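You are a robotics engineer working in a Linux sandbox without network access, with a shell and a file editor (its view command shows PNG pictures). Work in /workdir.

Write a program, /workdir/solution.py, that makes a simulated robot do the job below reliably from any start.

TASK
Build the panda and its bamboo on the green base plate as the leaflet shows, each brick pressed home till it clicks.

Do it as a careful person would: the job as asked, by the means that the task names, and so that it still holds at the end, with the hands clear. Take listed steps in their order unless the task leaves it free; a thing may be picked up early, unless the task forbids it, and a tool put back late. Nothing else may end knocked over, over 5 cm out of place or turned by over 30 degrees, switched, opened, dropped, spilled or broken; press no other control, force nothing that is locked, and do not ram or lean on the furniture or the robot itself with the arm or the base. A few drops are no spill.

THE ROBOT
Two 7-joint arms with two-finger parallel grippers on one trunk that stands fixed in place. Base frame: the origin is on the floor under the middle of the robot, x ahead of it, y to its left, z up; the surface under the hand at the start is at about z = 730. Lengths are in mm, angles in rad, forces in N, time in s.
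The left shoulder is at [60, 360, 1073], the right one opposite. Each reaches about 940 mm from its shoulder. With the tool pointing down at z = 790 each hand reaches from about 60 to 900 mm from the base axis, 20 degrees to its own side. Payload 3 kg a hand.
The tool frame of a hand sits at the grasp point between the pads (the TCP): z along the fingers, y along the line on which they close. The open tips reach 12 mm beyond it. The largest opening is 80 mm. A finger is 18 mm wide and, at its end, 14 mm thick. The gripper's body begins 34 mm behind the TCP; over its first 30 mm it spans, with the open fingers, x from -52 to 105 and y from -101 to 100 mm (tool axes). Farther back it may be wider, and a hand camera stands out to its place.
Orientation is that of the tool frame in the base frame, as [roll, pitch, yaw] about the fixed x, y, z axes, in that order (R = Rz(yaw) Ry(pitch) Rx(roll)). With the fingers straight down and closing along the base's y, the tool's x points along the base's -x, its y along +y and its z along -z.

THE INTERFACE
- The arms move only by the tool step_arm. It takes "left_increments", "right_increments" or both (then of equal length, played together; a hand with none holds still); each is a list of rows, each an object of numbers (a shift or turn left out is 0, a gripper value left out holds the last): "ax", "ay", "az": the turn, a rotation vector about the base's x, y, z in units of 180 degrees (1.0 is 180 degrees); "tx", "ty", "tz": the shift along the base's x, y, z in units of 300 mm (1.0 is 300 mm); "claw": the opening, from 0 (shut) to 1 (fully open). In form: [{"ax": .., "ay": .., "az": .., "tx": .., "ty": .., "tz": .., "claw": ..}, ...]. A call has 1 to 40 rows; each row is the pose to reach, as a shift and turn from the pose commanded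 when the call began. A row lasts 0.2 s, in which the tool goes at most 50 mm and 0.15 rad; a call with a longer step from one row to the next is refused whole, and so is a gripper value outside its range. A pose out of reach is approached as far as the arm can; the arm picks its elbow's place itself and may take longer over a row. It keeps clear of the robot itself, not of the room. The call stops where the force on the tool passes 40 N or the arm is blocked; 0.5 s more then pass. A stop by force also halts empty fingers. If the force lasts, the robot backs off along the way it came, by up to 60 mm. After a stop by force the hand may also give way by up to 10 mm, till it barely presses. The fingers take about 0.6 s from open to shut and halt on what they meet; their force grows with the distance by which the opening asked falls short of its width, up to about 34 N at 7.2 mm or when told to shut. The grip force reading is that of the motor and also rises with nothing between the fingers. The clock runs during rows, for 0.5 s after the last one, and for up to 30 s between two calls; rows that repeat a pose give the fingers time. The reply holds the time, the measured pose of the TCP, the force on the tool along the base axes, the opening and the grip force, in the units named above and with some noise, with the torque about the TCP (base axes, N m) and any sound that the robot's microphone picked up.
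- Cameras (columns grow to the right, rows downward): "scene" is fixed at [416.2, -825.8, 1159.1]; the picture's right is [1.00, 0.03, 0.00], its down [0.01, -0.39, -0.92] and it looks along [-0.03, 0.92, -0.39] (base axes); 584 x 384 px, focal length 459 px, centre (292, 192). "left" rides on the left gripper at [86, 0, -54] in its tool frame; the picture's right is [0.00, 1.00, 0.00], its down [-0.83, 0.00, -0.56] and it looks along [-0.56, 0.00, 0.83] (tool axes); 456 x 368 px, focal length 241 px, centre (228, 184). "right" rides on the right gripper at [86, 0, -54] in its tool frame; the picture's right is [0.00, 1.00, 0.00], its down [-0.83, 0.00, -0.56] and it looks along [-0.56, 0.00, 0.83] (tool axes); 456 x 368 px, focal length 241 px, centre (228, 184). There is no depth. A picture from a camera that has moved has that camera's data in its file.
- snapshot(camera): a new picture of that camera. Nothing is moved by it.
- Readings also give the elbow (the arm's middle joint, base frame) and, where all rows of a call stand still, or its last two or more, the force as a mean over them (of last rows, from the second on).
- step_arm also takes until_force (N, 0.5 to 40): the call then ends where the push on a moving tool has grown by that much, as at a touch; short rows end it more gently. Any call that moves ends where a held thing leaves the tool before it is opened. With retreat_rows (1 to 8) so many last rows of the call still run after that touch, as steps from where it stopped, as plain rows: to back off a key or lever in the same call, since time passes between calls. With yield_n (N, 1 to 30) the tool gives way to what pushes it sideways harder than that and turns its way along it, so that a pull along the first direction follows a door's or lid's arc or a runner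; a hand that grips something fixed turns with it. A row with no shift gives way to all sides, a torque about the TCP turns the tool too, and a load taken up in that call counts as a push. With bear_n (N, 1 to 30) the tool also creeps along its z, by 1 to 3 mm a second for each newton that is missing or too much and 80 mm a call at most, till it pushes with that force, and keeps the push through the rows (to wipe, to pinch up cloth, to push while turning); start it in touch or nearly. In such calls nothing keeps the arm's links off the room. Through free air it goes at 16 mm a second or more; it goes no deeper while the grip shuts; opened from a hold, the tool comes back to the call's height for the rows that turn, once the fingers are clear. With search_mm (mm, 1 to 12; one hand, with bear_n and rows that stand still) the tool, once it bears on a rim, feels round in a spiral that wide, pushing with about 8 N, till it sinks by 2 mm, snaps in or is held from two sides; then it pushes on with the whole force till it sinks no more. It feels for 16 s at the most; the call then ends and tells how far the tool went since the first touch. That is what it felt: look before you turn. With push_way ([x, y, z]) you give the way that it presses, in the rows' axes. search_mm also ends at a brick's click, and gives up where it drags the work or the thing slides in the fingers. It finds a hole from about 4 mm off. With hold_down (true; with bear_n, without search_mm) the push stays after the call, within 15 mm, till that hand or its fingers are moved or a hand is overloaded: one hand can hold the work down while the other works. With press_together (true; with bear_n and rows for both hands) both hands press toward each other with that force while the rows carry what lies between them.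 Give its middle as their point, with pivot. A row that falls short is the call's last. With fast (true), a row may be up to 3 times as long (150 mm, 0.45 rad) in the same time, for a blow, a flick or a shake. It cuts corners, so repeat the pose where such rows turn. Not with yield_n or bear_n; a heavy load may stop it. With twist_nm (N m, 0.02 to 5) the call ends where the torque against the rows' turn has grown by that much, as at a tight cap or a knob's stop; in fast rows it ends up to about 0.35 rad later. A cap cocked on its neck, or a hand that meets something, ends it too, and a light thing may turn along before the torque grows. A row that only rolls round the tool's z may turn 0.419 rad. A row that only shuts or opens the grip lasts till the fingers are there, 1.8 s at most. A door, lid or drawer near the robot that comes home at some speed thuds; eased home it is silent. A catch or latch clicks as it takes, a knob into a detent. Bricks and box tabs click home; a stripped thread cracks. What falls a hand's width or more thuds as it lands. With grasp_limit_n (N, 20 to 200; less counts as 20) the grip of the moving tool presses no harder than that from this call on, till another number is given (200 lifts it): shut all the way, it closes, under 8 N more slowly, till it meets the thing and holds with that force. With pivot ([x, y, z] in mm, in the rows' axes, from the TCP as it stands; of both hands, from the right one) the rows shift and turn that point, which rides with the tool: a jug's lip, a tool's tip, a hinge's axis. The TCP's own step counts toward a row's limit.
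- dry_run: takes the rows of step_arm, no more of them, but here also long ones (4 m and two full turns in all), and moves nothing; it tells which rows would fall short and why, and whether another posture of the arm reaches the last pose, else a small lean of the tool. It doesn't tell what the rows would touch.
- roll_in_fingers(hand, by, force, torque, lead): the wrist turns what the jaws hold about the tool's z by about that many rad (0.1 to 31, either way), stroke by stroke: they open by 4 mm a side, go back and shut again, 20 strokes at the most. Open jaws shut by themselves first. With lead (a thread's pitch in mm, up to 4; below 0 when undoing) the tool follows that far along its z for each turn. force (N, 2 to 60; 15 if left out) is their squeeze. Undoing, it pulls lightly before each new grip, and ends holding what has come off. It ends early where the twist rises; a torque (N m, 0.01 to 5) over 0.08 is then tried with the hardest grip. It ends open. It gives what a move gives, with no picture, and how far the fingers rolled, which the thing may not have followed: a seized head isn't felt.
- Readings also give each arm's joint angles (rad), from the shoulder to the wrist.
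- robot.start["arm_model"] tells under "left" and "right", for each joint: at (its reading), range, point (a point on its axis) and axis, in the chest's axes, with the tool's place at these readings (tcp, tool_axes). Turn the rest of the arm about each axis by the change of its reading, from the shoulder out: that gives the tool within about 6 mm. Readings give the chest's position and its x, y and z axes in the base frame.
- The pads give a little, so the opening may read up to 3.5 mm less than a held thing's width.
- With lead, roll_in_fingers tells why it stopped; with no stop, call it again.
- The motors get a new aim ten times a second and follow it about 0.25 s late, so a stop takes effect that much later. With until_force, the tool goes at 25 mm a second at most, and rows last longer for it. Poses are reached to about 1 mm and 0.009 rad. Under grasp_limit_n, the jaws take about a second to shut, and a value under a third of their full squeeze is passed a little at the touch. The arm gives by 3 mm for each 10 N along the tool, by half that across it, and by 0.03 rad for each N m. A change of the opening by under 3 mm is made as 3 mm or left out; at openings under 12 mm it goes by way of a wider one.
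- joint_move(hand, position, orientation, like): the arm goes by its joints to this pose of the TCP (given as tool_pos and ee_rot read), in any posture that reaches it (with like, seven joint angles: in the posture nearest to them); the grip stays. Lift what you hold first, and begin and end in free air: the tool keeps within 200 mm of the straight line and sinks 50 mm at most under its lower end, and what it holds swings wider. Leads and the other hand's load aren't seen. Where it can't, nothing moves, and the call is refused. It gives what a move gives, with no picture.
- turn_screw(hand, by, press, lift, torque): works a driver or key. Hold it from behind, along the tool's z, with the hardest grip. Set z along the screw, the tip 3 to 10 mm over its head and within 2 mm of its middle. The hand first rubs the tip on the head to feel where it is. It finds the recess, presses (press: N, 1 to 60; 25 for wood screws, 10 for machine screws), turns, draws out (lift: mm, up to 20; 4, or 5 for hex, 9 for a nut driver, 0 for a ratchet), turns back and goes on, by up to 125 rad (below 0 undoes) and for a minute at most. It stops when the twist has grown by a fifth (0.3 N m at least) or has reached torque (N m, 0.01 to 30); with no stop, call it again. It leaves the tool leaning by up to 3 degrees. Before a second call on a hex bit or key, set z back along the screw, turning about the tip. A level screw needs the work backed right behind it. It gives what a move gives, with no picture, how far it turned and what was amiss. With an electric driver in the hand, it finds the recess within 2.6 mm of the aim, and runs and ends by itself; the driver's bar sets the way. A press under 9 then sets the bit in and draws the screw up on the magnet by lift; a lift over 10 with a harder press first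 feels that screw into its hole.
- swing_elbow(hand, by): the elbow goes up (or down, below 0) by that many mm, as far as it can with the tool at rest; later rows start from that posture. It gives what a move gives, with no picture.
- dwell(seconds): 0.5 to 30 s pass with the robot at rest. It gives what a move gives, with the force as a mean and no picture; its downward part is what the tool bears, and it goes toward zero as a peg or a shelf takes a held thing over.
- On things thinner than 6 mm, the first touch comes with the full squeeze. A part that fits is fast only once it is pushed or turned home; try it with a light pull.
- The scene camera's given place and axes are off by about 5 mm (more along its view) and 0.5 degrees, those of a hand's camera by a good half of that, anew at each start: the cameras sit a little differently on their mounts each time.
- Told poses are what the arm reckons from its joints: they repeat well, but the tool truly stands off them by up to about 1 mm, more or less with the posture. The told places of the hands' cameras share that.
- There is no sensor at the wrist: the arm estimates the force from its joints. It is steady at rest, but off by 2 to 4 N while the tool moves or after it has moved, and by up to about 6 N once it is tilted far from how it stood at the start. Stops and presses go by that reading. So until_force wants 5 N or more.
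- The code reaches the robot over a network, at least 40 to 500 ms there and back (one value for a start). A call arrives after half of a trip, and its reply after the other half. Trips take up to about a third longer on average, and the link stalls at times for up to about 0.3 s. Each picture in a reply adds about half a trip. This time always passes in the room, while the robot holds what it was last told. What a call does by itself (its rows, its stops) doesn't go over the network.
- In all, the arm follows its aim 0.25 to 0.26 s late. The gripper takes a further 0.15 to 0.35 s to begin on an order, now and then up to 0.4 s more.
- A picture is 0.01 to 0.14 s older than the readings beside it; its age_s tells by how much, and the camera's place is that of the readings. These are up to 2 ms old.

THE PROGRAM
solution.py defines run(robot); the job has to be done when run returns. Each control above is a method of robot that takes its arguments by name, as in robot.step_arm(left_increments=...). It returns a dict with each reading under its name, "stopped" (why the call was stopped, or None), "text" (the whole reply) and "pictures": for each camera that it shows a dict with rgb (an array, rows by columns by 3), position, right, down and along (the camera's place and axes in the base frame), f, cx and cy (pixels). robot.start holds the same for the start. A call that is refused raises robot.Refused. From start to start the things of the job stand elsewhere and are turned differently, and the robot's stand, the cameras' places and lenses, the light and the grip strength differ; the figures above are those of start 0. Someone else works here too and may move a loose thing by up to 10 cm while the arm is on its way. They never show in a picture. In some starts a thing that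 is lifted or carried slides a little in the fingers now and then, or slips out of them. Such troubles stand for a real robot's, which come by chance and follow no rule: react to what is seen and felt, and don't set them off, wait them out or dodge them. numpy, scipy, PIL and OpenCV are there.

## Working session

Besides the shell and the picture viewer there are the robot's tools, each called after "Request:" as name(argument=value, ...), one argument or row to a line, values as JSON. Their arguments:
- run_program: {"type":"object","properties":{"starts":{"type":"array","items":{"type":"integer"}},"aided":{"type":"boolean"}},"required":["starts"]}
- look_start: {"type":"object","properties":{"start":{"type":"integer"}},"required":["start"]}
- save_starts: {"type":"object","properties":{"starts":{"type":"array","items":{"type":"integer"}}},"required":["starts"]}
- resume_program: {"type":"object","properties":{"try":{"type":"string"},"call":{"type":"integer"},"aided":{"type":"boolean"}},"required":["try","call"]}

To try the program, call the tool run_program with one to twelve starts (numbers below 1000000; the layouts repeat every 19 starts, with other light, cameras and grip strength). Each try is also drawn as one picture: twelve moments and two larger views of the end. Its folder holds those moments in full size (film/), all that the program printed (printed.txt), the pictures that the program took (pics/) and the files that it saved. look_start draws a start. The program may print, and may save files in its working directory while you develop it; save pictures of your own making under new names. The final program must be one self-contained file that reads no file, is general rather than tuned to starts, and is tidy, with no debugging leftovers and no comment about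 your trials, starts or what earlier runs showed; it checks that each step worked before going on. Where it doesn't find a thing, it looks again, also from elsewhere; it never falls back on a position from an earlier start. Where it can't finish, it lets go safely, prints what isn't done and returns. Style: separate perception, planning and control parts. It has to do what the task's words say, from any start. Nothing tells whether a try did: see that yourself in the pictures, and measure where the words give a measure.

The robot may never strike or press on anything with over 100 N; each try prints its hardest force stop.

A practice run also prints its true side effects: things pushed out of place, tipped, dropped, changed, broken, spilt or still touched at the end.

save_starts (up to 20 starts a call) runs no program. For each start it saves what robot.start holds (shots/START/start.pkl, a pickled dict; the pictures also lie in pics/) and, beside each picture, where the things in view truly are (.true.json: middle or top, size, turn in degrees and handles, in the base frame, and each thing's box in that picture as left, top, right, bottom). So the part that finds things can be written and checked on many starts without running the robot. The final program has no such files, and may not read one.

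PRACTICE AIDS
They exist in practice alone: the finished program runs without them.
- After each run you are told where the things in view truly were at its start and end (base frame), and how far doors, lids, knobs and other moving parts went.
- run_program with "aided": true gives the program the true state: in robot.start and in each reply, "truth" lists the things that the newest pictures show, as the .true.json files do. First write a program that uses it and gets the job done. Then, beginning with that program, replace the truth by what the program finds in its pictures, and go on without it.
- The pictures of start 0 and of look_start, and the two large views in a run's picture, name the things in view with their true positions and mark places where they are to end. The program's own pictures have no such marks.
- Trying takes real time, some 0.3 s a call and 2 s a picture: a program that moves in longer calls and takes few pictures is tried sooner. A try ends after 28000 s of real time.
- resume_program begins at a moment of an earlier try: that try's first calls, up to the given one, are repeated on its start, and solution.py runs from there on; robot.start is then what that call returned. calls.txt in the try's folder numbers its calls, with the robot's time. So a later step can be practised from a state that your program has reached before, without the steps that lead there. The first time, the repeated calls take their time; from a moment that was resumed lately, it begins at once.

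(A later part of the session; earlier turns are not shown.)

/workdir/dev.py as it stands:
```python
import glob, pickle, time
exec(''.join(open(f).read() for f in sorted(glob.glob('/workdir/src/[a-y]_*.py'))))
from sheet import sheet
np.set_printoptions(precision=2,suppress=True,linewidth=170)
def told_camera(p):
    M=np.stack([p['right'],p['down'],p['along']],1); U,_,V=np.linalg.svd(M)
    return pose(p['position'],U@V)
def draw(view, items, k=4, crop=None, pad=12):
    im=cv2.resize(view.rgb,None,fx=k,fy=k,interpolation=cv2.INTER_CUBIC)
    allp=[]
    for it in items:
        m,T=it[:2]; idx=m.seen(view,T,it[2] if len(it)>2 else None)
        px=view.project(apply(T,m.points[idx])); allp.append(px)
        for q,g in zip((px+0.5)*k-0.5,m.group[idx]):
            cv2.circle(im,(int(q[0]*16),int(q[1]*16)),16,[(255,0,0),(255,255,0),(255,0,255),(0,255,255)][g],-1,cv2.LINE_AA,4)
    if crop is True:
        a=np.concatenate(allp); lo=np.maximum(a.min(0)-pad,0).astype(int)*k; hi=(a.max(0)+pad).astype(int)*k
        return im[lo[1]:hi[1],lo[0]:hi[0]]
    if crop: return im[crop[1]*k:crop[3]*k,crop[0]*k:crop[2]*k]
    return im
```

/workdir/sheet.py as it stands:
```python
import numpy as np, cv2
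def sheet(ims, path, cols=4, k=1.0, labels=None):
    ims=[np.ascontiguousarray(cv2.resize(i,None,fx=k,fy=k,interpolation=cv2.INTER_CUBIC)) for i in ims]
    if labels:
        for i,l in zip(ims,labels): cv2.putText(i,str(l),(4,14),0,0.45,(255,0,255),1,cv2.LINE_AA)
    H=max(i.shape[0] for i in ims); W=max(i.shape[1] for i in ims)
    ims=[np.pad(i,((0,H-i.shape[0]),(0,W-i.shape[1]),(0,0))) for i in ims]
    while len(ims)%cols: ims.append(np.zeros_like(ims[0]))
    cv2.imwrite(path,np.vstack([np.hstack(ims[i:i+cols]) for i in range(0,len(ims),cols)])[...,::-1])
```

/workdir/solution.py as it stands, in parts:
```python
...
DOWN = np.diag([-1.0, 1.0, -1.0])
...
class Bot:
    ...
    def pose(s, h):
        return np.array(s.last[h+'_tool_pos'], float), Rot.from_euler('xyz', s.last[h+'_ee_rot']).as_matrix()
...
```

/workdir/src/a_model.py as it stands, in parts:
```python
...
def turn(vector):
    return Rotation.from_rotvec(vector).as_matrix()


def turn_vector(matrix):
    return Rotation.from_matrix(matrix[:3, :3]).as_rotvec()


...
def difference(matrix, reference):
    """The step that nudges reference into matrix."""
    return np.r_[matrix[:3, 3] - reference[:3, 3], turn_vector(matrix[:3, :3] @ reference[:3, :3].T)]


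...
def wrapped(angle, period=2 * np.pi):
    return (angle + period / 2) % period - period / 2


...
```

Request:
run_program(
  starts=[11],
  aided=true,
)

```text
start 11: the program ran to its end; ended at 6 s after 21 calls; force stops 0; side effects: none; picture: runs/006_start11/film.png
truly, at the start (base frame, mm): green base plate middle [405.0, 86.0, 741.0], turned 91.0 degrees; white two-by-two brick middle [258.0, 516.0, 748.0], turned 55.0 degrees; black two-by-four brick middle [571.0, 181.0, 748.0], turned -6.0 degrees; black two-by-four brick middle [556.0, -2.0, 748.0], turned -106.0 degrees; white two-by-two building plate middle [492.0, 209.0, 741.0], turned -112.0 degrees; white two-by-two building plate middle [428.0, 376.0, 741.0], turned -65.0 degrees; white two-by-four brick middle [524.0, 500.0, 748.0], turned -30.0 degrees; black two-by-six brick middle [432.0, -62.0, 748.0], turned -116.0 degrees; white two-by-six brick middle [361.0, -209.0, 748.0], turned 178.0 degrees; white two-by-two brick middle [445.0, -279.0, 748.0], turned 20.0 degrees; black one-by-two brick middle [258.0, 422.0, 748.0], turned -73.0 degrees; black one-by-two brick middle [296.0, 86.0, 748.0], turned -14.0 degrees; white one-by-two brick middle [293.0, 201.0, 748.0], turned -137.0 degrees; white one-by-two brick middle [240.0, 383.0, 748.0], turned 180.0 degrees; white two-by-six brick middle [539.0, -243.0, 748.0], turned 157.0 degrees; black two-by-two brick middle [601.0, 75.0, 746.0], turned -56.0 degrees
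truly, at the end (base frame, mm): green base plate middle [405.0, 86.0, 741.0], turned 91.0 degrees; white two-by-two brick middle [258.0, 516.0, 748.0], turned 55.0 degrees; black two-by-four brick middle [571.0, 181.0, 748.0], turned -6.0 degrees; black two-by-four brick middle [556.0, -2.0, 748.0], turned -106.0 degrees; white two-by-two building plate middle [492.0, 209.0, 741.0], turned -112.0 degrees; white two-by-two building plate middle [428.0, 376.0, 741.0], turned -65.0 degrees; white two-by-four brick middle [524.0, 500.0, 748.0], turned -30.0 degrees; black two-by-six brick middle [432.0, -62.0, 748.0], turned -116.0 degrees; white two-by-six brick middle [361.0, -209.0, 748.0], turned 178.0 degrees; white two-by-two brick middle [445.0, -279.0, 748.0], turned 20.0 degrees; black one-by-two brick middle [258.0, 422.0, 748.0], turned -73.0 degrees; black one-by-two brick middle [296.0, 86.0, 748.0], turned -14.0 degrees; white one-by-two brick middle [293.0, 201.0, 748.0], turned -137.0 degrees; white one-by-two brick middle [240.0, 383.0, 748.0], turned 180.0 degrees; white two-by-six brick middle [539.0, -243.0, 748.0], turned 157.0 degrees; black two-by-two brick middle [601.0, 75.0, 746.0], turned -56.0 degrees
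 of the arm reaches the last pose)
258 516 -90 left hand would fall short: row 2 (row 2: joint 4 at its end (1 is at the shoulder); short by 9.0 mm and 0.0 rad; another posture of the arm reaches the last pose)
258 516 0 left hand would fall short: row 2 (row 2: joint 4 at its end (1 is at the shoulder); short by 9.0 mm and 0.0 rad; another posture of the arm reaches the last pose)
258 516 90 left hand would fall short: row 2 (row 2: joint 4 at its end (1 is at the shoulder); short by 9.0 mm and 0.0 rad; another posture of the arm reaches the last pose)
280 380 -150 left hand would fall short: row 2, 3 (row 2: joint 4 at its end (1 is at the shoulder); short by 46.0 mm and 0.0 rad; another posture of the arm reaches the last pose)
280 380 -90 left hand would fall short: row 2, 3 (row 2: joint 4 at its end (1 is at the shoulder); short by 46.0 mm and 0.0 rad; another posture of the arm reaches the last pose)
280 380 0 left hand would fall short: row 2, 3 (row 2: joint 4 at its end (1 is at the shoulder); short by 46.0 mm and 0.0 rad; another posture of the arm reaches the last pose)
280 380 90 left hand would fall short: row 2, 3 (row 2: joint 4 at its end (1 is at the shoulder); short by 46.0 mm and 0.0 rad; another posture of the arm reaches the last pose)
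300 380 -150 left hand would fall short: row 2, 3 (row 2: joint 4 at its end (1 is at the shoulder); short by 21.0 mm and 0.0 rad; another posture of the arm reaches the last pose)
300 380 -90 left hand would fall short: row 2, 3 (row 2: joint 4 at its end (1 is at the shoulder); short by 21.0 mm and 0.0 rad; another posture of the arm reaches the last pose)
300 380 0 left hand would fall short: row 2, 3 (row 2: joint 4 at its end (1 is at the shoulder); short by 21.0 mm and 0.0 rad; another posture of the arm reaches the last pose)
300 380 90 left hand would fall short: row 2, 3 (row 2: joint 4 at its end (1 is at the shoulder); short by 21.0 mm and 0.0 rad; another posture of the arm reaches the last pose)
R 240 383 right hand would fall short: row 1, 2 (row 1: the arm would meet the other arm; short by 194.0 mm and 0.0 rad; no clear posture reaches the last pose from here; it does with the tool turned by [0.367, 0.367, 0.0] rad about the base axes)
R 790 100 right hand would fall short: row 1, 2 (row 1: the arm is stretched; short by 61.0 mm and 0.0 rad; no clear posture reaches the last pose from here)
R 760 -490 every row is in reach
R 660 130 every row is in reach
R 300 -250 every row is in reach
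```

```bash
cd /workdir; cat $(ls -d runs/* | tail -1)/printed.txt | head -8
```

```text
{'stopped': None, 'text': 'left hand would fall short: row 1, 2, 3 (row 1: joint 2, 4 at its end (1 is at the shoulder); short by 31.0 mm and 0.471 rad; another posture of the arm reaches the last pose)', 'left hand would fall short': 'row 1, 2, 3 (row 1: joint 2, 4 at its end (1 is at the shoulder); short by 31.0 mm and 0.471 rad; another posture of the arm reaches the last pose)', 'pictures': {}}
240 383 -150 left hand would fall short: row 1, 2, 3 (row 1: joint 2, 4 at its end (1 is at the shoulder); short by 31.0 mm and 0.471 rad; another posture of the arm reaches the last pose)
240 383 -90 left hand would fall short: row 1, 2, 3 (row 1: joint 2, 4 at its end (1 is at the shoulder); short by 31.0 mm and 0.279 rad; no clear posture reaches the last pose from here; it does with the tool turned by [0.0, 0.524, 0.0] rad about the base axes)
240 383 0 left hand would fall short: row 1, 2, 3 (row 1: joint 2, 4 at its end (1 is at the shoulder); short by 31.0 mm and 0.0 rad; no clear posture reaches the last pose from here; it does with the tool turned by [-0.367, 0.367, 0.0] rad about the base axes)
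240 383 90 left hand would fall short: row 1, 2, 3 (row 1: joint 2, 4 at its end (1 is at the shoulder); short by 31.0 mm and 0.279 rad; no clear posture reaches the last pose from here; it does with the tool turned by [-0.367, 0.367, 0.0] rad about the base axes)
258 516 -150 left hand would fall short: row 2, 3 (row 2: the arm would meet the robot's body; short by 39.0 mm and 0.0 rad; another posture of the arm reaches the last pose)
258 516 -90 left hand would fall short: row 2 (row 2: joint 4 at its end (1 is at the shoulder); short by 9.0 mm and 0.0 rad; another posture of the arm reaches the last pose)
258 516 0 left hand would fall short: row 2 (row 2: joint 4 at its end (1 is at the shoulder); short by 9.0 mm and 0.0 rad; another posture of the arm reaches the last pose)
```

```bash
cd /workdir
cat > src/m_arm.py <<'EOF'
# ======================================================================================
# Control: one arm with its camera
# ======================================================================================

class Arm:
    """Moves one hand to absolute poses and takes its pictures."""

    def __init__(self, robot, side):
        self.robot, self.side = robot, side
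        self.sign = 1 if side == "left" else -1
        self.shoulder = np.array(robot.start["arm_model"][side]["point"][0]) + robot.start["chest position"]
        self.mount_error = np.eye(4)        # the camera's true pose in its told frame
        self.read(robot.start)
        self.aim = self.tool
        self.claw = 1.0

    def read(self, reply):
        def reading(name):
            return np.array(reply[f"{self.side}_{name}"], float)
        self.tool = pose(reading("tool_pos"), Rotation.from_euler("xyz", reading("ee_rot")).as_matrix())
        self.force = reading("wrist_force")
        self.opening = float(reading("gripper_width"))
        self.reply = reply
        return reply

    def row(self, target, origin=None):
        step = difference(target, self.aim if origin is None else origin) / ([300.0] * 3 + [np.pi] * 3)
        return dict(zip(("tx", "ty", "tz", "ax", "ay", "az"), map(float, step)))

    def play(self, poses, opening=None, **options):
        """One call of step_arm through these poses."""
        if opening is not None:
            self.claw = float(np.clip(opening / FULL_OPENING, 0, 1))
        rows = [dict(self.row(p), **({} if opening is None else {"claw": self.claw})) for p in poses]
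        reply = self.read(self.robot.step_arm(**{f"{self.side}_increments": rows}, **options))
        self.aim = self.tool if reply["stopped"] else poses[-1]
        return reply

    def move(self, *targets, opening=None, pace=1.0):
        """Goes through the poses in free air. Tells whether the hand got there."""
        path = plan_path(self, self.aim, targets, pace)
        while path:
            count = next((i for i, p in enumerate(path[:40]) if np.linalg.norm(difference(p, self.aim)[3:]) > 2.8), 40)
            if self.play(path[:count], opening)["stopped"]:
                return False
            path = path[count:]
        miss = difference(self.tool, self.aim)
        if np.linalg.norm(miss[:3]) > 3 or np.linalg.norm(miss[3:]) > 0.03:
            self.aim = self.tool
            return False
        return True

    def picture(self):
        return self.robot.snapshot(camera=self.side)["pictures"][self.side]
EOF
cat > src/h_path.py <<'EOF'
FULL_OPENING = 80.0
POINTING_DOWN = np.diag([-1.0, 1.0, -1.0])
CAMERA_IN_TOOL = np.array([86.0, 0.0, -54.0])


def hand_rotation(yaw, lean=0.0):
    """Fingers down, the camera behind them as seen along yaw; a lean tips the wrist away from the camera's side."""
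    return turn((0, 0, yaw)) @ turn((0, lean, 0)) @ POINTING_DOWN


def wrist_yaw(arm, tool):
    """The hand's turn about the vertical, unwound as the last joint has to take it, and the tilt that is left."""
    x, y, z, w = Rotation.from_matrix(tool[:3, :3] @ POINTING_DOWN).as_quat()
    bearing = np.arctan2(*(tool[:2, 3] - arm.shoulder[:2])[::-1])
    middle = bearing - arm.sign * np.pi / 4
    yaw = middle + wrapped(2 * np.arctan2(z, w) - middle)
    return yaw, turn_vector(turn((0, 0, -yaw)) @ tool[:3, :3] @ POINTING_DOWN), yaw - middle


def plan_path(arm, start, targets, pace=1.0):
    """Rows along straight lines through the targets, with the last joint kept off its ends."""
    def unwound(tool):
        yaw, tilt, _ = wrist_yaw(arm, tool)
        return np.r_[tool[:3, 3], tilt, yaw]
    path = []
    for first, last in zip([start, *targets], targets):
        first, last = unwound(first), unwound(last)
        change = last - first
        rows = max(np.linalg.norm(change[:3]) / 46, (np.linalg.norm(change[3:6]) + abs(change[6])) / 0.145) / pace
        count = max(1, int(np.ceil(rows)))
        shares = np.arange(1, count + 1) / count if count < 3 else np.r_[np.arange(0.5, count) / count, 1]
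        for state in first + shares[:, None] * change:
            path.append(pose(state[:3], turn((0, 0, state[6])) @ turn(state[3:6]) @ POINTING_DOWN))
    return path


EOF
cat src/[a-y]_*.py > solution.py; cat >> solution.py <<'EOF'

import pickle
def run(robot):
    arms={s:Arm(robot,s) for s in ('left','right')}
    pics=[]; truth={}
    def snap(a,tag):
        rep=robot.snapshot(camera=a.side); p=dict(rep['pictures'][a.side]); p.update(tag=tag,side=a.side,tool=a.tool,opening=a.opening); pics.append(p)
        for t in rep['truth'] if isinstance(rep['truth'],list) else rep['truth']['things']: truth[(t['name'],tuple(t['centre']))]=t
    def park(a): print(a.move(pose((380,a.sign*500,1060),hand_rotation(0))))
    park(arms['right'])
    for s in ('left','right'):
        a=arms[s]
        R=hand_rotation(0,np.radians(20))
        for x,y in ((600,400),(600,130),(330,130),(330,400)):
            print(a.move(pose(np.array([x,a.sign*y,1110])-R@CAMERA_IN_TOOL,R)),end=' '); snap(a,'survey')
        c=[t for t in truth.values() if t['name']=='green base plate']
        if c:
            c=np.array(c[0]['centre'])
            for yaw,lean in ((0,20),(-a.sign*75,0)):
                R=hand_rotation(np.radians(yaw),np.radians(lean))
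                cam=c-R@np.array([-.47,0,.883])*200
                print(a.move(pose(cam-R@CAMERA_IN_TOOL,R)),end=' '); snap(a,'cal')
        if s=='left': park(a)
    pickle.dump((pics,list(truth.values())),open('pics.pkl','wb'))
EOF
```

```text
(no output)
```

Request:
run_program(
  starts=[0,11],
  aided=true,
)

```text
start 0: the program ran to its end; ended at 43 s after 26 calls; force stops 0; side effects: none; picture: runs/007_start0/film.png
truly, at the start (base frame, mm): green base plate middle [515.0, 54.0, 741.0], turned 80.0 degrees; white two-by-two brick middle [341.0, 533.0, 742.0], turned 34.0 degrees; black two-by-four brick middle [335.0, 52.0, 748.0], turned -112.0 degrees; black two-by-four brick middle [626.0, -9.0, 748.0], turned 160.0 degrees; white two-by-two building plate middle [651.0, 280.0, 739.0], turned 8.0 degrees; white two-by-two building plate middle [522.0, 477.0, 740.0], turned -57.0 degrees; white two-by-four brick middle [611.0, 463.0, 748.0], turned -60.0 degrees; black two-by-six brick middle [428.0, -160.0, 748.0], turned -89.0 degrees; white two-by-six brick middle [356.0, -230.0, 748.0], turned -91.0 degrees; white two-by-two brick middle [391.0, -334.0, 748.0], turned 122.0 degrees; black one-by-two brick middle [492.0, 410.0, 748.0], turned 35.0 degrees; black one-by-two brick middle [412.0, 199.0, 748.0], turned 119.0 degrees; white one-by-two brick middle [378.0, -141.0, 748.0], turned 130.0 degrees; white one-by-two brick middle [300.0, 387.0, 748.0], turned 78.0 degrees; white two-by-six brick middle [613.0, -287.0, 748.0], turned 73.0 degrees; black two-by-two brick middle [288.0, -137.0, 748.0], turned 76.0 degrees
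truly, at the end (base frame, mm): green base plate middle [515.0, 54.0, 741.0], turned 80.0 degrees; white two-by-two brick middle [341.0, 533.0, 742.0], turned 34.0 degrees; black two-by-four brick middle [335.0, 52.0, 748.0], turned -112.0 degrees; black two-by-four brick middle [626.0, -9.0, 748.0], turned 160.0 degrees; white two-by-two building plate middle [651.0, 280.0, 739.0], turned 8.0 degrees; white two-by-two building plate middle [522.0, 477.0, 740.0], turned -57.0 degrees; white two-by-four brick middle [611.0, 463.0, 748.0], turned -60.0 degrees; black two-by-six brick middle [428.0, -160.0, 748.0], turned -89.0 degrees; white two-by-six brick middle [356.0, -230.0, 748.0], turned -91.0 degrees; white two-by-two brick middle [391.0, -334.0, 748.0], turned 122.0 degrees; black one-by-two brick middle [492.0, 410.0, 748.0], turned 35.0 degrees; black one-by-two brick middle [412.0, 199.0, 748.0], turned 119.0 degrees; white one-by-two brick middle [378.0, -141.0, 748.0], turned 130.0 degrees; white one-by-two brick middle [300.0, 387.0, 748.0], turned 78.0 degrees; white two-by-six brick middle [613.0, -287.0, 748.0], turned 73.0 degrees; black two-by-two brick middle [288.0, -137.0, 748.0], turned 76.0 degrees
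True
True True True True True True True
True True True True True True

start 11: the program ran to its end; ended at 44 s after 26 calls; force stops 0; side effects: none; picture: runs/007_start11/film.png
truly, at the start (base frame, mm): green base plate middle [405.0, 86.0, 741.0], turned 91.0 degrees; white two-by-two brick middle [258.0, 516.0, 748.0], turned 55.0 degrees; black two-by-four brick middle [571.0, 181.0, 748.0], turned -6.0 degrees; black two-by-four brick middle [556.0, -2.0, 748.0], turned -106.0 degrees; white two-by-two building plate middle [492.0, 209.0, 741.0], turned -112.0 degrees; white two-by-two building plate middle [428.0, 376.0, 741.0], turned -65.0 degrees; white two-by-four brick middle [524.0, 500.0, 748.0], turned -30.0 degrees; black two-by-six brick middle [432.0, -62.0, 748.0], turned -116.0 degrees; white two-by-six brick middle [361.0, -209.0, 748.0], turned 178.0 degrees; white two-by-two brick middle [445.0, -279.0, 748.0], turned 20.0 degrees; black one-by-two brick middle [258.0, 422.0, 748.0], turned -73.0 degrees; black one-by-two brick middle [296.0, 86.0, 748.0], turned -14.0 degrees; white one-by-two brick middle [293.0, 201.0, 748.0], turned -137.0 degrees; white one-by-two brick middle [240.0, 383.0, 748.0], turned 180.0 degrees; white two-by-six brick middle [539.0, -243.0, 748.0], turned 157.0 degrees; black two-by-two brick middle [601.0, 75.0, 746.0], turned -56.0 degrees
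truly, at the end (base frame, mm): green base plate middle [405.0, 86.0, 741.0], turned 91.0 degrees; white two-by-two brick middle [258.0, 516.0, 748.0], turned 55.0 degrees; black two-by-four brick middle [571.0, 181.0, 748.0], turned -6.0 degrees; black two-by-four brick middle [556.0, -2.0, 748.0], turned -106.0 degrees; white two-by-two building plate middle [492.0, 209.0, 741.0], turned -112.0 degrees; white two-by-two building plate middle [428.0, 376.0, 741.0], turned -65.0 degrees; white two-by-four brick middle [524.0, 500.0, 748.0], turned -30.0 degrees; black two-by-six brick middle [432.0, -62.0, 748.0], turned -116.0 degrees; white two-by-six brick middle [361.0, -209.0, 748.0], turned 178.0 degrees; white two-by-two brick middle [445.0, -279.0, 748.0], turned 20.0 degrees; black one-by-two brick middle [258.0, 422.0, 748.0], turned -73.0 degrees; black one-by-two brick middle [296.0, 86.0, 748.0], turned -14.0 degrees; white one-by-two brick middle [293.0, 201.0, 748.0], turned -137.0 degrees; white one-by-two brick middle [240.0, 383.0, 748.0], turned 180.0 degrees; white two-by-six brick middle [539.0, -243.0, 748.0], turned 157.0 degrees; black two-by-two brick middle [601.0, 75.0, 746.0], turned -56.0 degrees
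True
True True True True True True True
True True True True True True
```

```bash
cd /workdir; python3 -c "
import pickle; from sheet import *
P,T=pickle.load(open('runs/007_start11/pics.pkl','rb'))
print(len(T),[(t['name'],t['centre']) for t in T][16:])
P=[p for p in P if p['tag']=='survey']
sheet([p['rgb'][::-1,::-1] for p in [P[0],P[1],P[5],P[4],P[3],P[2],P[6],P[7]]],'v/a.png',4,1.0)"
```

```text
16 []
```

View /workdir/v/a.png

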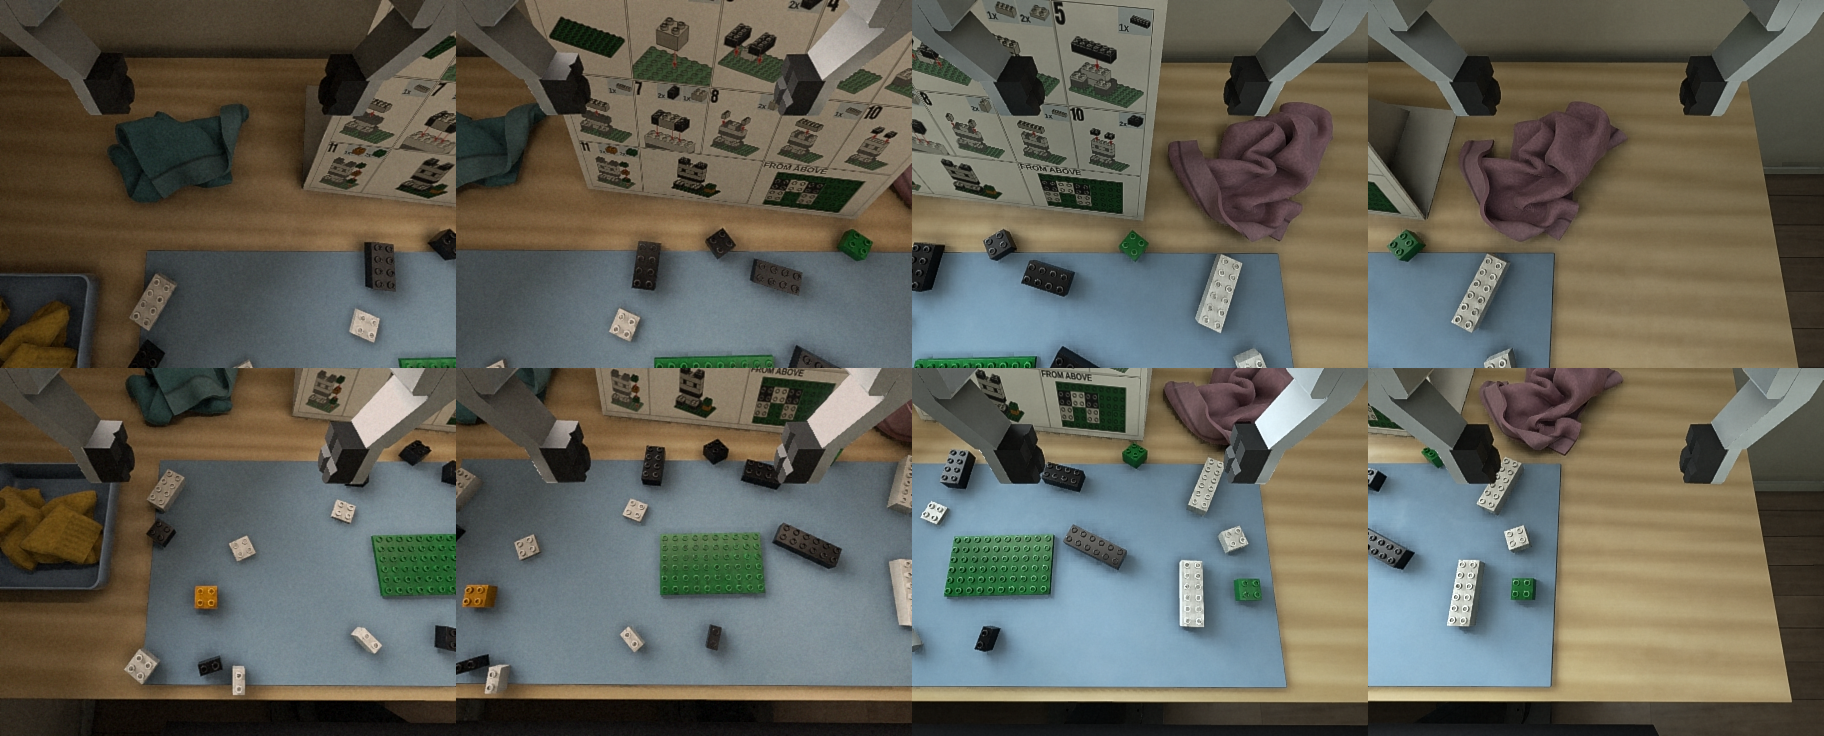

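Request:
run_program(
  starts=[2,6,7,9,12],
  aided=true,
)

```text
start 2: the program ran to its end; ended at 39 s after 26 calls; force stops 0; side effects: none; picture: runs/008_start2/film.png
truly, at the start (base frame, mm): green base plate middle [526.0, 31.0, 741.0], turned -93.0 degrees; white two-by-two brick middle [600.0, 330.0, 748.0], turned -42.0 degrees; black two-by-four brick middle [397.0, 206.0, 748.0], turned 57.0 degrees; black two-by-four brick middle [672.0, 13.0, 748.0], turned -34.0 degrees; white two-by-two building plate middle [547.0, 198.0, 741.0], turned -107.0 degrees; white two-by-two building plate middle [420.0, 423.0, 741.0], turned -6.0 degrees; white two-by-four brick middle [661.0, 370.0, 748.0], turned 78.0 degrees; black two-by-six brick middle [418.0, -75.0, 748.0], turned 83.0 degrees; white two-by-six brick middle [456.0, -352.0, 748.0], turned 55.0 degrees; white two-by-two brick middle [545.0, -281.0, 748.0], turned 79.0 degrees; black one-by-two brick middle [461.0, 485.0, 742.0], turned -99.0 degrees; black one-by-two brick middle [651.0, 117.0, 748.0], turned 58.0 degrees; white one-by-two brick middle [581.0, -186.0, 748.0], turned 133.0 degrees; white one-by-two brick middle [478.0, 370.0, 748.0], turned 161.0 degrees; white two-by-six brick middle [677.0, -386.0, 748.0], turned -7.0 degrees; black two-by-two brick middle [749.0, 19.0, 746.0], turned -73.0 degrees
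truly, at the end (base frame, mm): green base plate middle [526.0, 31.0, 741.0], turned -93.0 degrees; white two-by-two brick middle [600.0, 330.0, 748.0], turned -42.0 degrees; black two-by-four brick middle [397.0, 206.0, 748.0], turned 57.0 degrees; black two-by-four brick middle [672.0, 13.0, 748.0], turned -34.0 degrees; white two-by-two building plate middle [547.0, 198.0, 741.0], turned -107.0 degrees; white two-by-two building plate middle [420.0, 423.0, 741.0], turned -6.0 degrees; white two-by-four brick middle [661.0, 370.0, 748.0], turned 78.0 degrees; black two-by-six brick middle [418.0, -75.0, 748.0], turned 83.0 degrees; white two-by-six brick middle [456.0, -352.0, 748.0], turned 55.0 degrees; white two-by-two brick middle [545.0, -281.0, 748.0], turned 79.0 degrees; black one-by-two brick middle [461.0, 485.0, 742.0], turned -99.0 degrees; black one-by-two brick middle [651.0, 117.0, 748.0], turned 58.0 degrees; white one-by-two brick middle [581.0, -186.0, 748.0], turned 133.0 degrees; white one-by-two brick middle [478.0, 370.0, 748.0], turned 161.0 degrees; white two-by-six brick middle [677.0, -386.0, 748.0], turned -7.0 degrees; black two-by-two brick middle [749.0, 19.0, 746.0], turned -73.0 degrees
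True
True True True True True True True
True True True True True True

start 6: the program ran to its end; ended at 38 s after 26 calls; force stops 0; side effects: none; picture: runs/008_start6/film.png
truly, at the start (base frame, mm): green base plate middle [662.0, 30.0, 741.0], turned 179.0 degrees; white two-by-two brick middle [549.0, 480.0, 746.0], turned 20.0 degrees; black two-by-four brick middle [474.0, 181.0, 748.0], turned -79.0 degrees; black two-by-four brick middle [694.0, -87.0, 748.0], turned 75.0 degrees; white two-by-two building plate middle [650.0, 156.0, 741.0], turned 26.0 degrees; white two-by-two building plate middle [646.0, 295.0, 741.0], turned -5.0 degrees; white two-by-four brick middle [715.0, 453.0, 748.0], turned 9.0 degrees; black two-by-six brick middle [514.0, -188.0, 748.0], turned -145.0 degrees; white two-by-six brick middle [487.0, -292.0, 748.0], turned 81.0 degrees; white two-by-two brick middle [609.0, -331.0, 748.0], turned -23.0 degrees; black one-by-two brick middle [500.0, 404.0, 748.0], turned 110.0 degrees; black one-by-two brick middle [440.0, 479.0, 746.0], turned 121.0 degrees; white one-by-two brick middle [751.0, -235.0, 748.0], turned 155.0 degrees; white one-by-two brick middle [660.0, 361.0, 748.0], turned 147.0 degrees; white two-by-six brick middle [759.0, -333.0, 748.0], turned 103.0 degrees; black two-by-two brick middle [794.0, 104.0, 747.0], turned -8.0 degrees
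truly, at the end (base frame, mm): green base plate middle [662.0, 30.0, 741.0], turned 179.0 degrees; white two-by-two brick middle [549.0, 480.0, 746.0], turned 20.0 degrees; black two-by-four brick middle [474.0, 181.0, 748.0], turned -79.0 degrees; black two-by-four brick middle [694.0, -87.0, 748.0], turned 75.0 degrees; white two-by-two building plate middle [650.0, 156.0, 741.0], turned 26.0 degrees; white two-by-two building plate middle [646.0, 295.0, 741.0], turned -5.0 degrees; white two-by-four brick middle [715.0, 453.0, 748.0], turned 9.0 degrees; black two-by-six brick middle [514.0, -188.0, 748.0], turned -145.0 degrees; white two-by-six brick middle [487.0, -292.0, 748.0], turned 81.0 degrees; white two-by-two brick middle [609.0, -331.0, 748.0], turned -23.0 degrees; black one-by-two brick middle [500.0, 404.0, 748.0], turned 110.0 degrees; white one-by-two brick middle [751.0, -235.0, 748.0], turned 155.0 degrees; white one-by-two brick middle [660.0, 361.0, 748.0], turned 147.0 degrees; white two-by-six brick middle [759.0, -333.0, 748.0], turned 103.0 degrees; black two-by-two brick middle [794.0, 104.0, 747.0], turned -8.0 degrees; black two-by-two brick middle [634.0, 476.0, 746.0], turned -12.0 degrees
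True
True True True True True True True
True True True True False True

start 7: the program ran to its end; ended at 39 s after 26 calls; force stops 0; side effects: none; picture: runs/008_start7/film.png
truly, at the start (base frame, mm): green base plate middle [580.0, -132.0, 741.0], turned -90.0 degrees; white two-by-two brick middle [614.0, 393.0, 748.0], turned 158.0 degrees; black two-by-four brick middle [563.0, 131.0, 748.0], turned -143.0 degrees; black two-by-four brick middle [721.0, -132.0, 748.0], turned -118.0 degrees; white two-by-two building plate middle [669.0, -20.0, 741.0], turned -30.0 degrees; white two-by-two building plate middle [593.0, 267.0, 741.0], turned 55.0 degrees; white two-by-four brick middle [768.0, 356.0, 745.0], turned -140.0 degrees; black two-by-six brick middle [447.0, 69.0, 748.0], turned -50.0 degrees; white two-by-six brick middle [442.0, -367.0, 748.0], turned 125.0 degrees; white two-by-two brick middle [563.0, -318.0, 748.0], turned 120.0 degrees; black one-by-two brick middle [746.0, 136.0, 746.0], turned 142.0 degrees; white one-by-two brick middle [413.0, -22.0, 748.0], turned -13.0 degrees; white one-by-two brick middle [523.0, 442.0, 742.0], turned 8.0 degrees; white two-by-six brick middle [700.0, -402.0, 748.0], turned 175.0 degrees; black two-by-two brick middle [422.0, -230.0, 748.0], turned 158.0 degrees; black two-by-two brick middle [426.0, 438.0, 745.0], turned -56.0 degrees
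truly, at the end (base frame, mm): green base plate middle [580.0, -132.0, 741.0], turned -90.0 degrees; white two-by-two brick middle [614.0, 393.0, 748.0], turned 158.0 degrees; black two-by-four brick middle [563.0, 131.0, 748.0], turned -143.0 degrees; black two-by-four brick middle [721.0, -132.0, 748.0], turned -118.0 degrees; white two-by-two building plate middle [669.0, -20.0, 741.0], turned -30.0 degrees; white two-by-two building plate middle [593.0, 267.0, 741.0], turned 55.0 degrees; white two-by-four brick middle [768.0, 356.0, 745.0], turned -140.0 degrees; black two-by-six brick middle [447.0, 69.0, 748.0], turned -50.0 degrees; white two-by-six brick middle [442.0, -367.0, 748.0], turned 125.0 degrees; white two-by-two brick middle [563.0, -318.0, 748.0], turned 120.0 degrees; black one-by-two brick middle [401.0, 339.0, 748.0], turned -12.0 degrees; black one-by-two brick middle [746.0, 136.0, 746.0], turned 142.0 degrees; white one-by-two brick middle [413.0, -22.0, 748.0], turned -13.0 degrees; white one-by-two brick middle [523.0, 442.0, 742.0], turned 8.0 degrees; white two-by-six brick middle [700.0, -402.0, 748.0], turned 175.0 degrees; black two-by-two brick middle [422.0, -230.0, 748.0], turned 158.0 degrees
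True
True True True True True True True
True True True True True True

start 9: the program ran to its end; ended at 48 s after 26 calls; force stops 0; side effects: none; picture: runs/008_start9/film.png
truly, at the start (base frame, mm): green base plate middle [409.0, -72.0, 741.0], turned -105.0 degrees; white two-by-two brick middle [462.0, 490.0, 745.0], turned -105.0 degrees; black two-by-four brick middle [488.0, 196.0, 748.0], turned 129.0 degrees; black two-by-four brick middle [294.0, 2.0, 748.0], turned -179.0 degrees; white two-by-two building plate middle [561.0, 221.0, 741.0], turned 2.0 degrees; white two-by-two building plate middle [391.0, 487.0, 739.0], turned -140.0 degrees; white two-by-four brick middle [531.0, 432.0, 748.0], turned -153.0 degrees; black two-by-six brick middle [589.0, -52.0, 748.0], turned -69.0 degrees; white two-by-six brick middle [319.0, -244.0, 748.0], turned 76.0 degrees; white two-by-two brick middle [382.0, -334.0, 748.0], turned -159.0 degrees; black one-by-two brick middle [247.0, 447.0, 748.0], turned 122.0 degrees; black one-by-two brick middle [539.0, 132.0, 748.0], turned -161.0 degrees; white one-by-two brick middle [520.0, -141.0, 748.0], turned 37.0 degrees; white one-by-two brick middle [268.0, 379.0, 748.0], turned -120.0 degrees; white two-by-six brick middle [530.0, -295.0, 748.0], turned -94.0 degrees; black two-by-two brick middle [546.0, 88.0, 748.0], turned 5.0 degrees
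truly, at the end (base frame, mm): green base plate middle [409.0, -72.0, 741.0], turned -105.0 degrees; black two-by-four brick middle [488.0, 196.0, 748.0], turned 129.0 degrees; black two-by-four brick middle [294.0, 2.0, 748.0], turned -179.0 degrees; white two-by-two building plate middle [561.0, 221.0, 741.0], turned 2.0 degrees; black two-by-six brick middle [589.0, -52.0, 748.0], turned -69.0 degrees; white two-by-six brick middle [319.0, -244.0, 748.0], turned 76.0 degrees; white two-by-two brick middle [382.0, -334.0, 748.0], turned -159.0 degrees; black one-by-two brick middle [247.0, 447.0, 748.0], turned 122.0 degrees; black one-by-two brick middle [539.0, 132.0, 748.0], turned -161.0 degrees; white one-by-two brick middle [520.0, -141.0, 748.0], turned 37.0 degrees; white one-by-two brick middle [268.0, 379.0, 748.0], turned -120.0 degrees; white two-by-six brick middle [530.0, -295.0, 748.0], turned -94.0 degrees; black two-by-two brick middle [546.0, 88.0, 748.0], turned 5.0 degrees; black two-by-two brick middle [354.0, 393.0, 748.0], turned -121.0 degrees; green two-by-two brick middle [241.0, -76.0, 748.0], turned -138.0 degrees; green two-by-two brick middle [460.0, -348.0, 748.0], turned 10.0 degrees
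True
True True True True True True True
True True True True True True

start 12: the program ran to its end; ended at 43 s after 26 calls; force stops 0; side effects: none; picture: runs/008_start12/film.png
truly, at the start (base frame, mm): green base plate middle [471.0, -137.0, 741.0], turned -167.0 degrees; white two-by-two brick middle [449.0, 375.0, 747.0], turned 48.0 degrees; black two-by-four brick middle [650.0, -69.0, 748.0], turned -88.0 degrees; black two-by-four brick middle [727.0, -223.0, 748.0], turned -1.0 degrees; white two-by-two building plate middle [709.0, 169.0, 741.0], turned -13.0 degrees; white two-by-two building plate middle [541.0, 376.0, 740.0], turned -100.0 degrees; white two-by-four brick middle [694.0, 270.0, 748.0], turned 132.0 degrees; black two-by-six brick middle [448.0, 4.0, 748.0], turned 97.0 degrees; white two-by-six brick middle [512.0, -301.0, 748.0], turned -63.0 degrees; black one-by-two brick middle [569.0, 194.0, 748.0], turned -11.0 degrees; black one-by-two brick middle [737.0, 115.0, 748.0], turned 125.0 degrees; white one-by-two brick middle [397.0, 106.0, 748.0], turned 173.0 degrees; white one-by-two brick middle [392.0, 262.0, 748.0], turned -57.0 degrees; white two-by-six brick middle [670.0, -459.0, 748.0], turned -119.0 degrees; black two-by-two brick middle [411.0, -249.0, 748.0], turned 36.0 degrees; black two-by-two brick middle [601.0, 263.0, 748.0], turned 25.0 degrees
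truly, at the end (base frame, mm): green base plate middle [471.0, -137.0, 741.0], turned -167.0 degrees; white two-by-two brick middle [449.0, 375.0, 747.0], turned 48.0 degrees; black two-by-four brick middle [650.0, -69.0, 748.0], turned -88.0 degrees; black two-by-four brick middle [727.0, -223.0, 748.0], turned -1.0 degrees; white two-by-two building plate middle [709.0, 169.0, 741.0], turned -13.0 degrees; white two-by-two building plate middle [541.0, 376.0, 740.0], turned -100.0 degrees; white two-by-four brick middle [694.0, 270.0, 748.0], turned 132.0 degrees; black two-by-six brick middle [448.0, 4.0, 748.0], turned 97.0 degrees; white two-by-six brick middle [512.0, -301.0, 748.0], turned -63.0 degrees; white two-by-two brick middle [496.0, -437.0, 748.0], turned -88.0 degrees; black one-by-two brick middle [569.0, 194.0, 748.0], turned -11.0 degrees; black one-by-two brick middle [737.0, 115.0, 748.0], turned 125.0 degrees; white one-by-two brick middle [397.0, 106.0, 748.0], turned 173.0 degrees; white one-by-two brick middle [392.0, 262.0, 748.0], turned -57.0 degrees; white two-by-six brick middle [670.0, -459.0, 748.0], turned -119.0 degrees; black two-by-two brick middle [411.0, -249.0, 748.0], turned 36.0 degrees
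True
True True True True True True True
True True True True True True
```

```bash
cd /workdir; python3 -c "
import pickle; from sheet import *
ims=[]
for i in range(19):
    s=pickle.load(open(f'shots/{i}/start.pkl','rb'))
    for h in ('left','right'): ims.append(s['pictures'][h]['rgb'][::-1,::-1])
sheet(ims,'v/a.png',8,0.52)"
```

```text
(no output)
```

View /workdir/v/a.png

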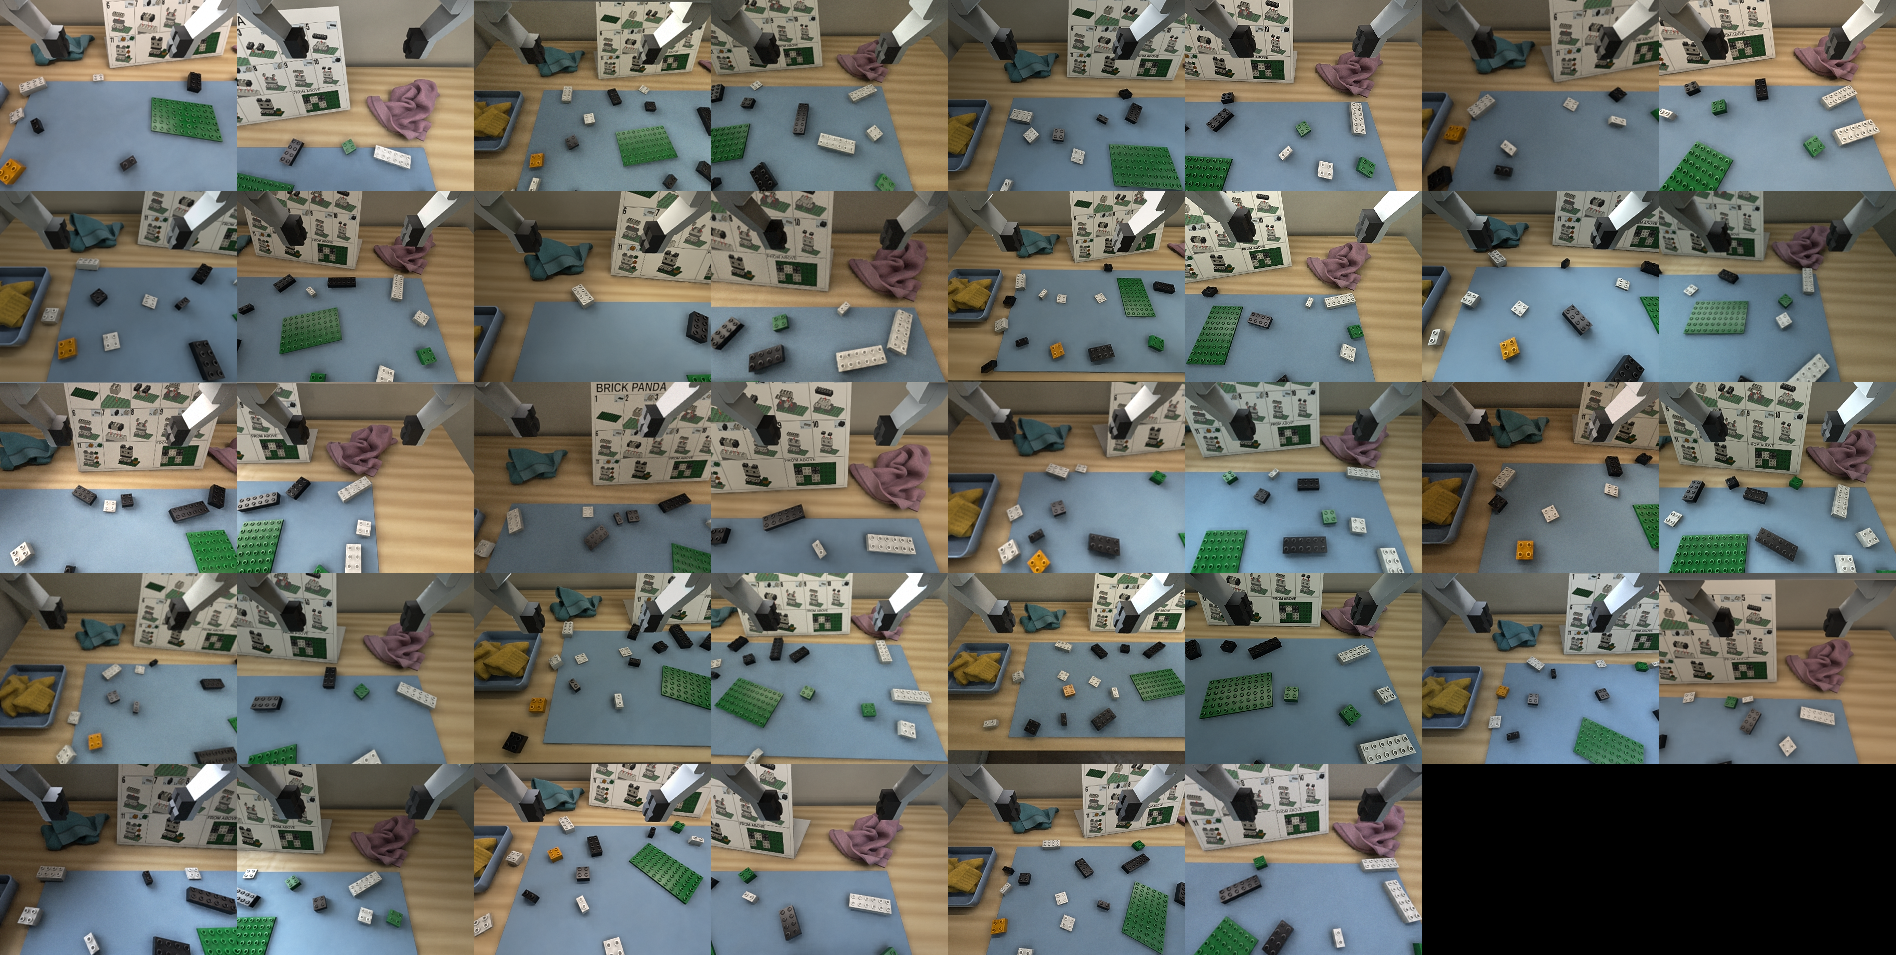

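```bash
cd /workdir; cat > t.py <<'EOF'
from dev import *
ims=[];lab=[]
for d in sorted(glob.glob('runs/00[78]_*')):
    P,T=pickle.load(open(d+'/pics.pkl','rb'))
    for side in ('left','right'):
        H=np.zeros((200,200))
        for p in P:
            if p['side']!=side or p['tag']!='survey': continue
            im=np.log(cv2.GaussianBlur(p['rgb'].astype(np.float32),(0,0),1)[:250]+4)
            a=im[...,0]-im[...,2]; b=im[...,1]-(im[...,0]+im[...,2])/2
            H+=np.histogram2d(b.ravel(),a.ravel(),200,[[-.4,.6],[-.8,1.7]])[0]
        H=(np.log1p(H)/np.log1p(H.max())*255).astype(np.uint8)
        im=cv2.applyColorMap(H,cv2.COLORMAP_INFERNO)[...,::-1].copy(); im[80,::4]=255; im[::4,64]=255
        ims.append(im); lab.append(d[-7:]+side[0])
sheet(ims,'v/a.png',5,1.8,lab)
EOF
python3 t.py
```

```text
(no output)
```

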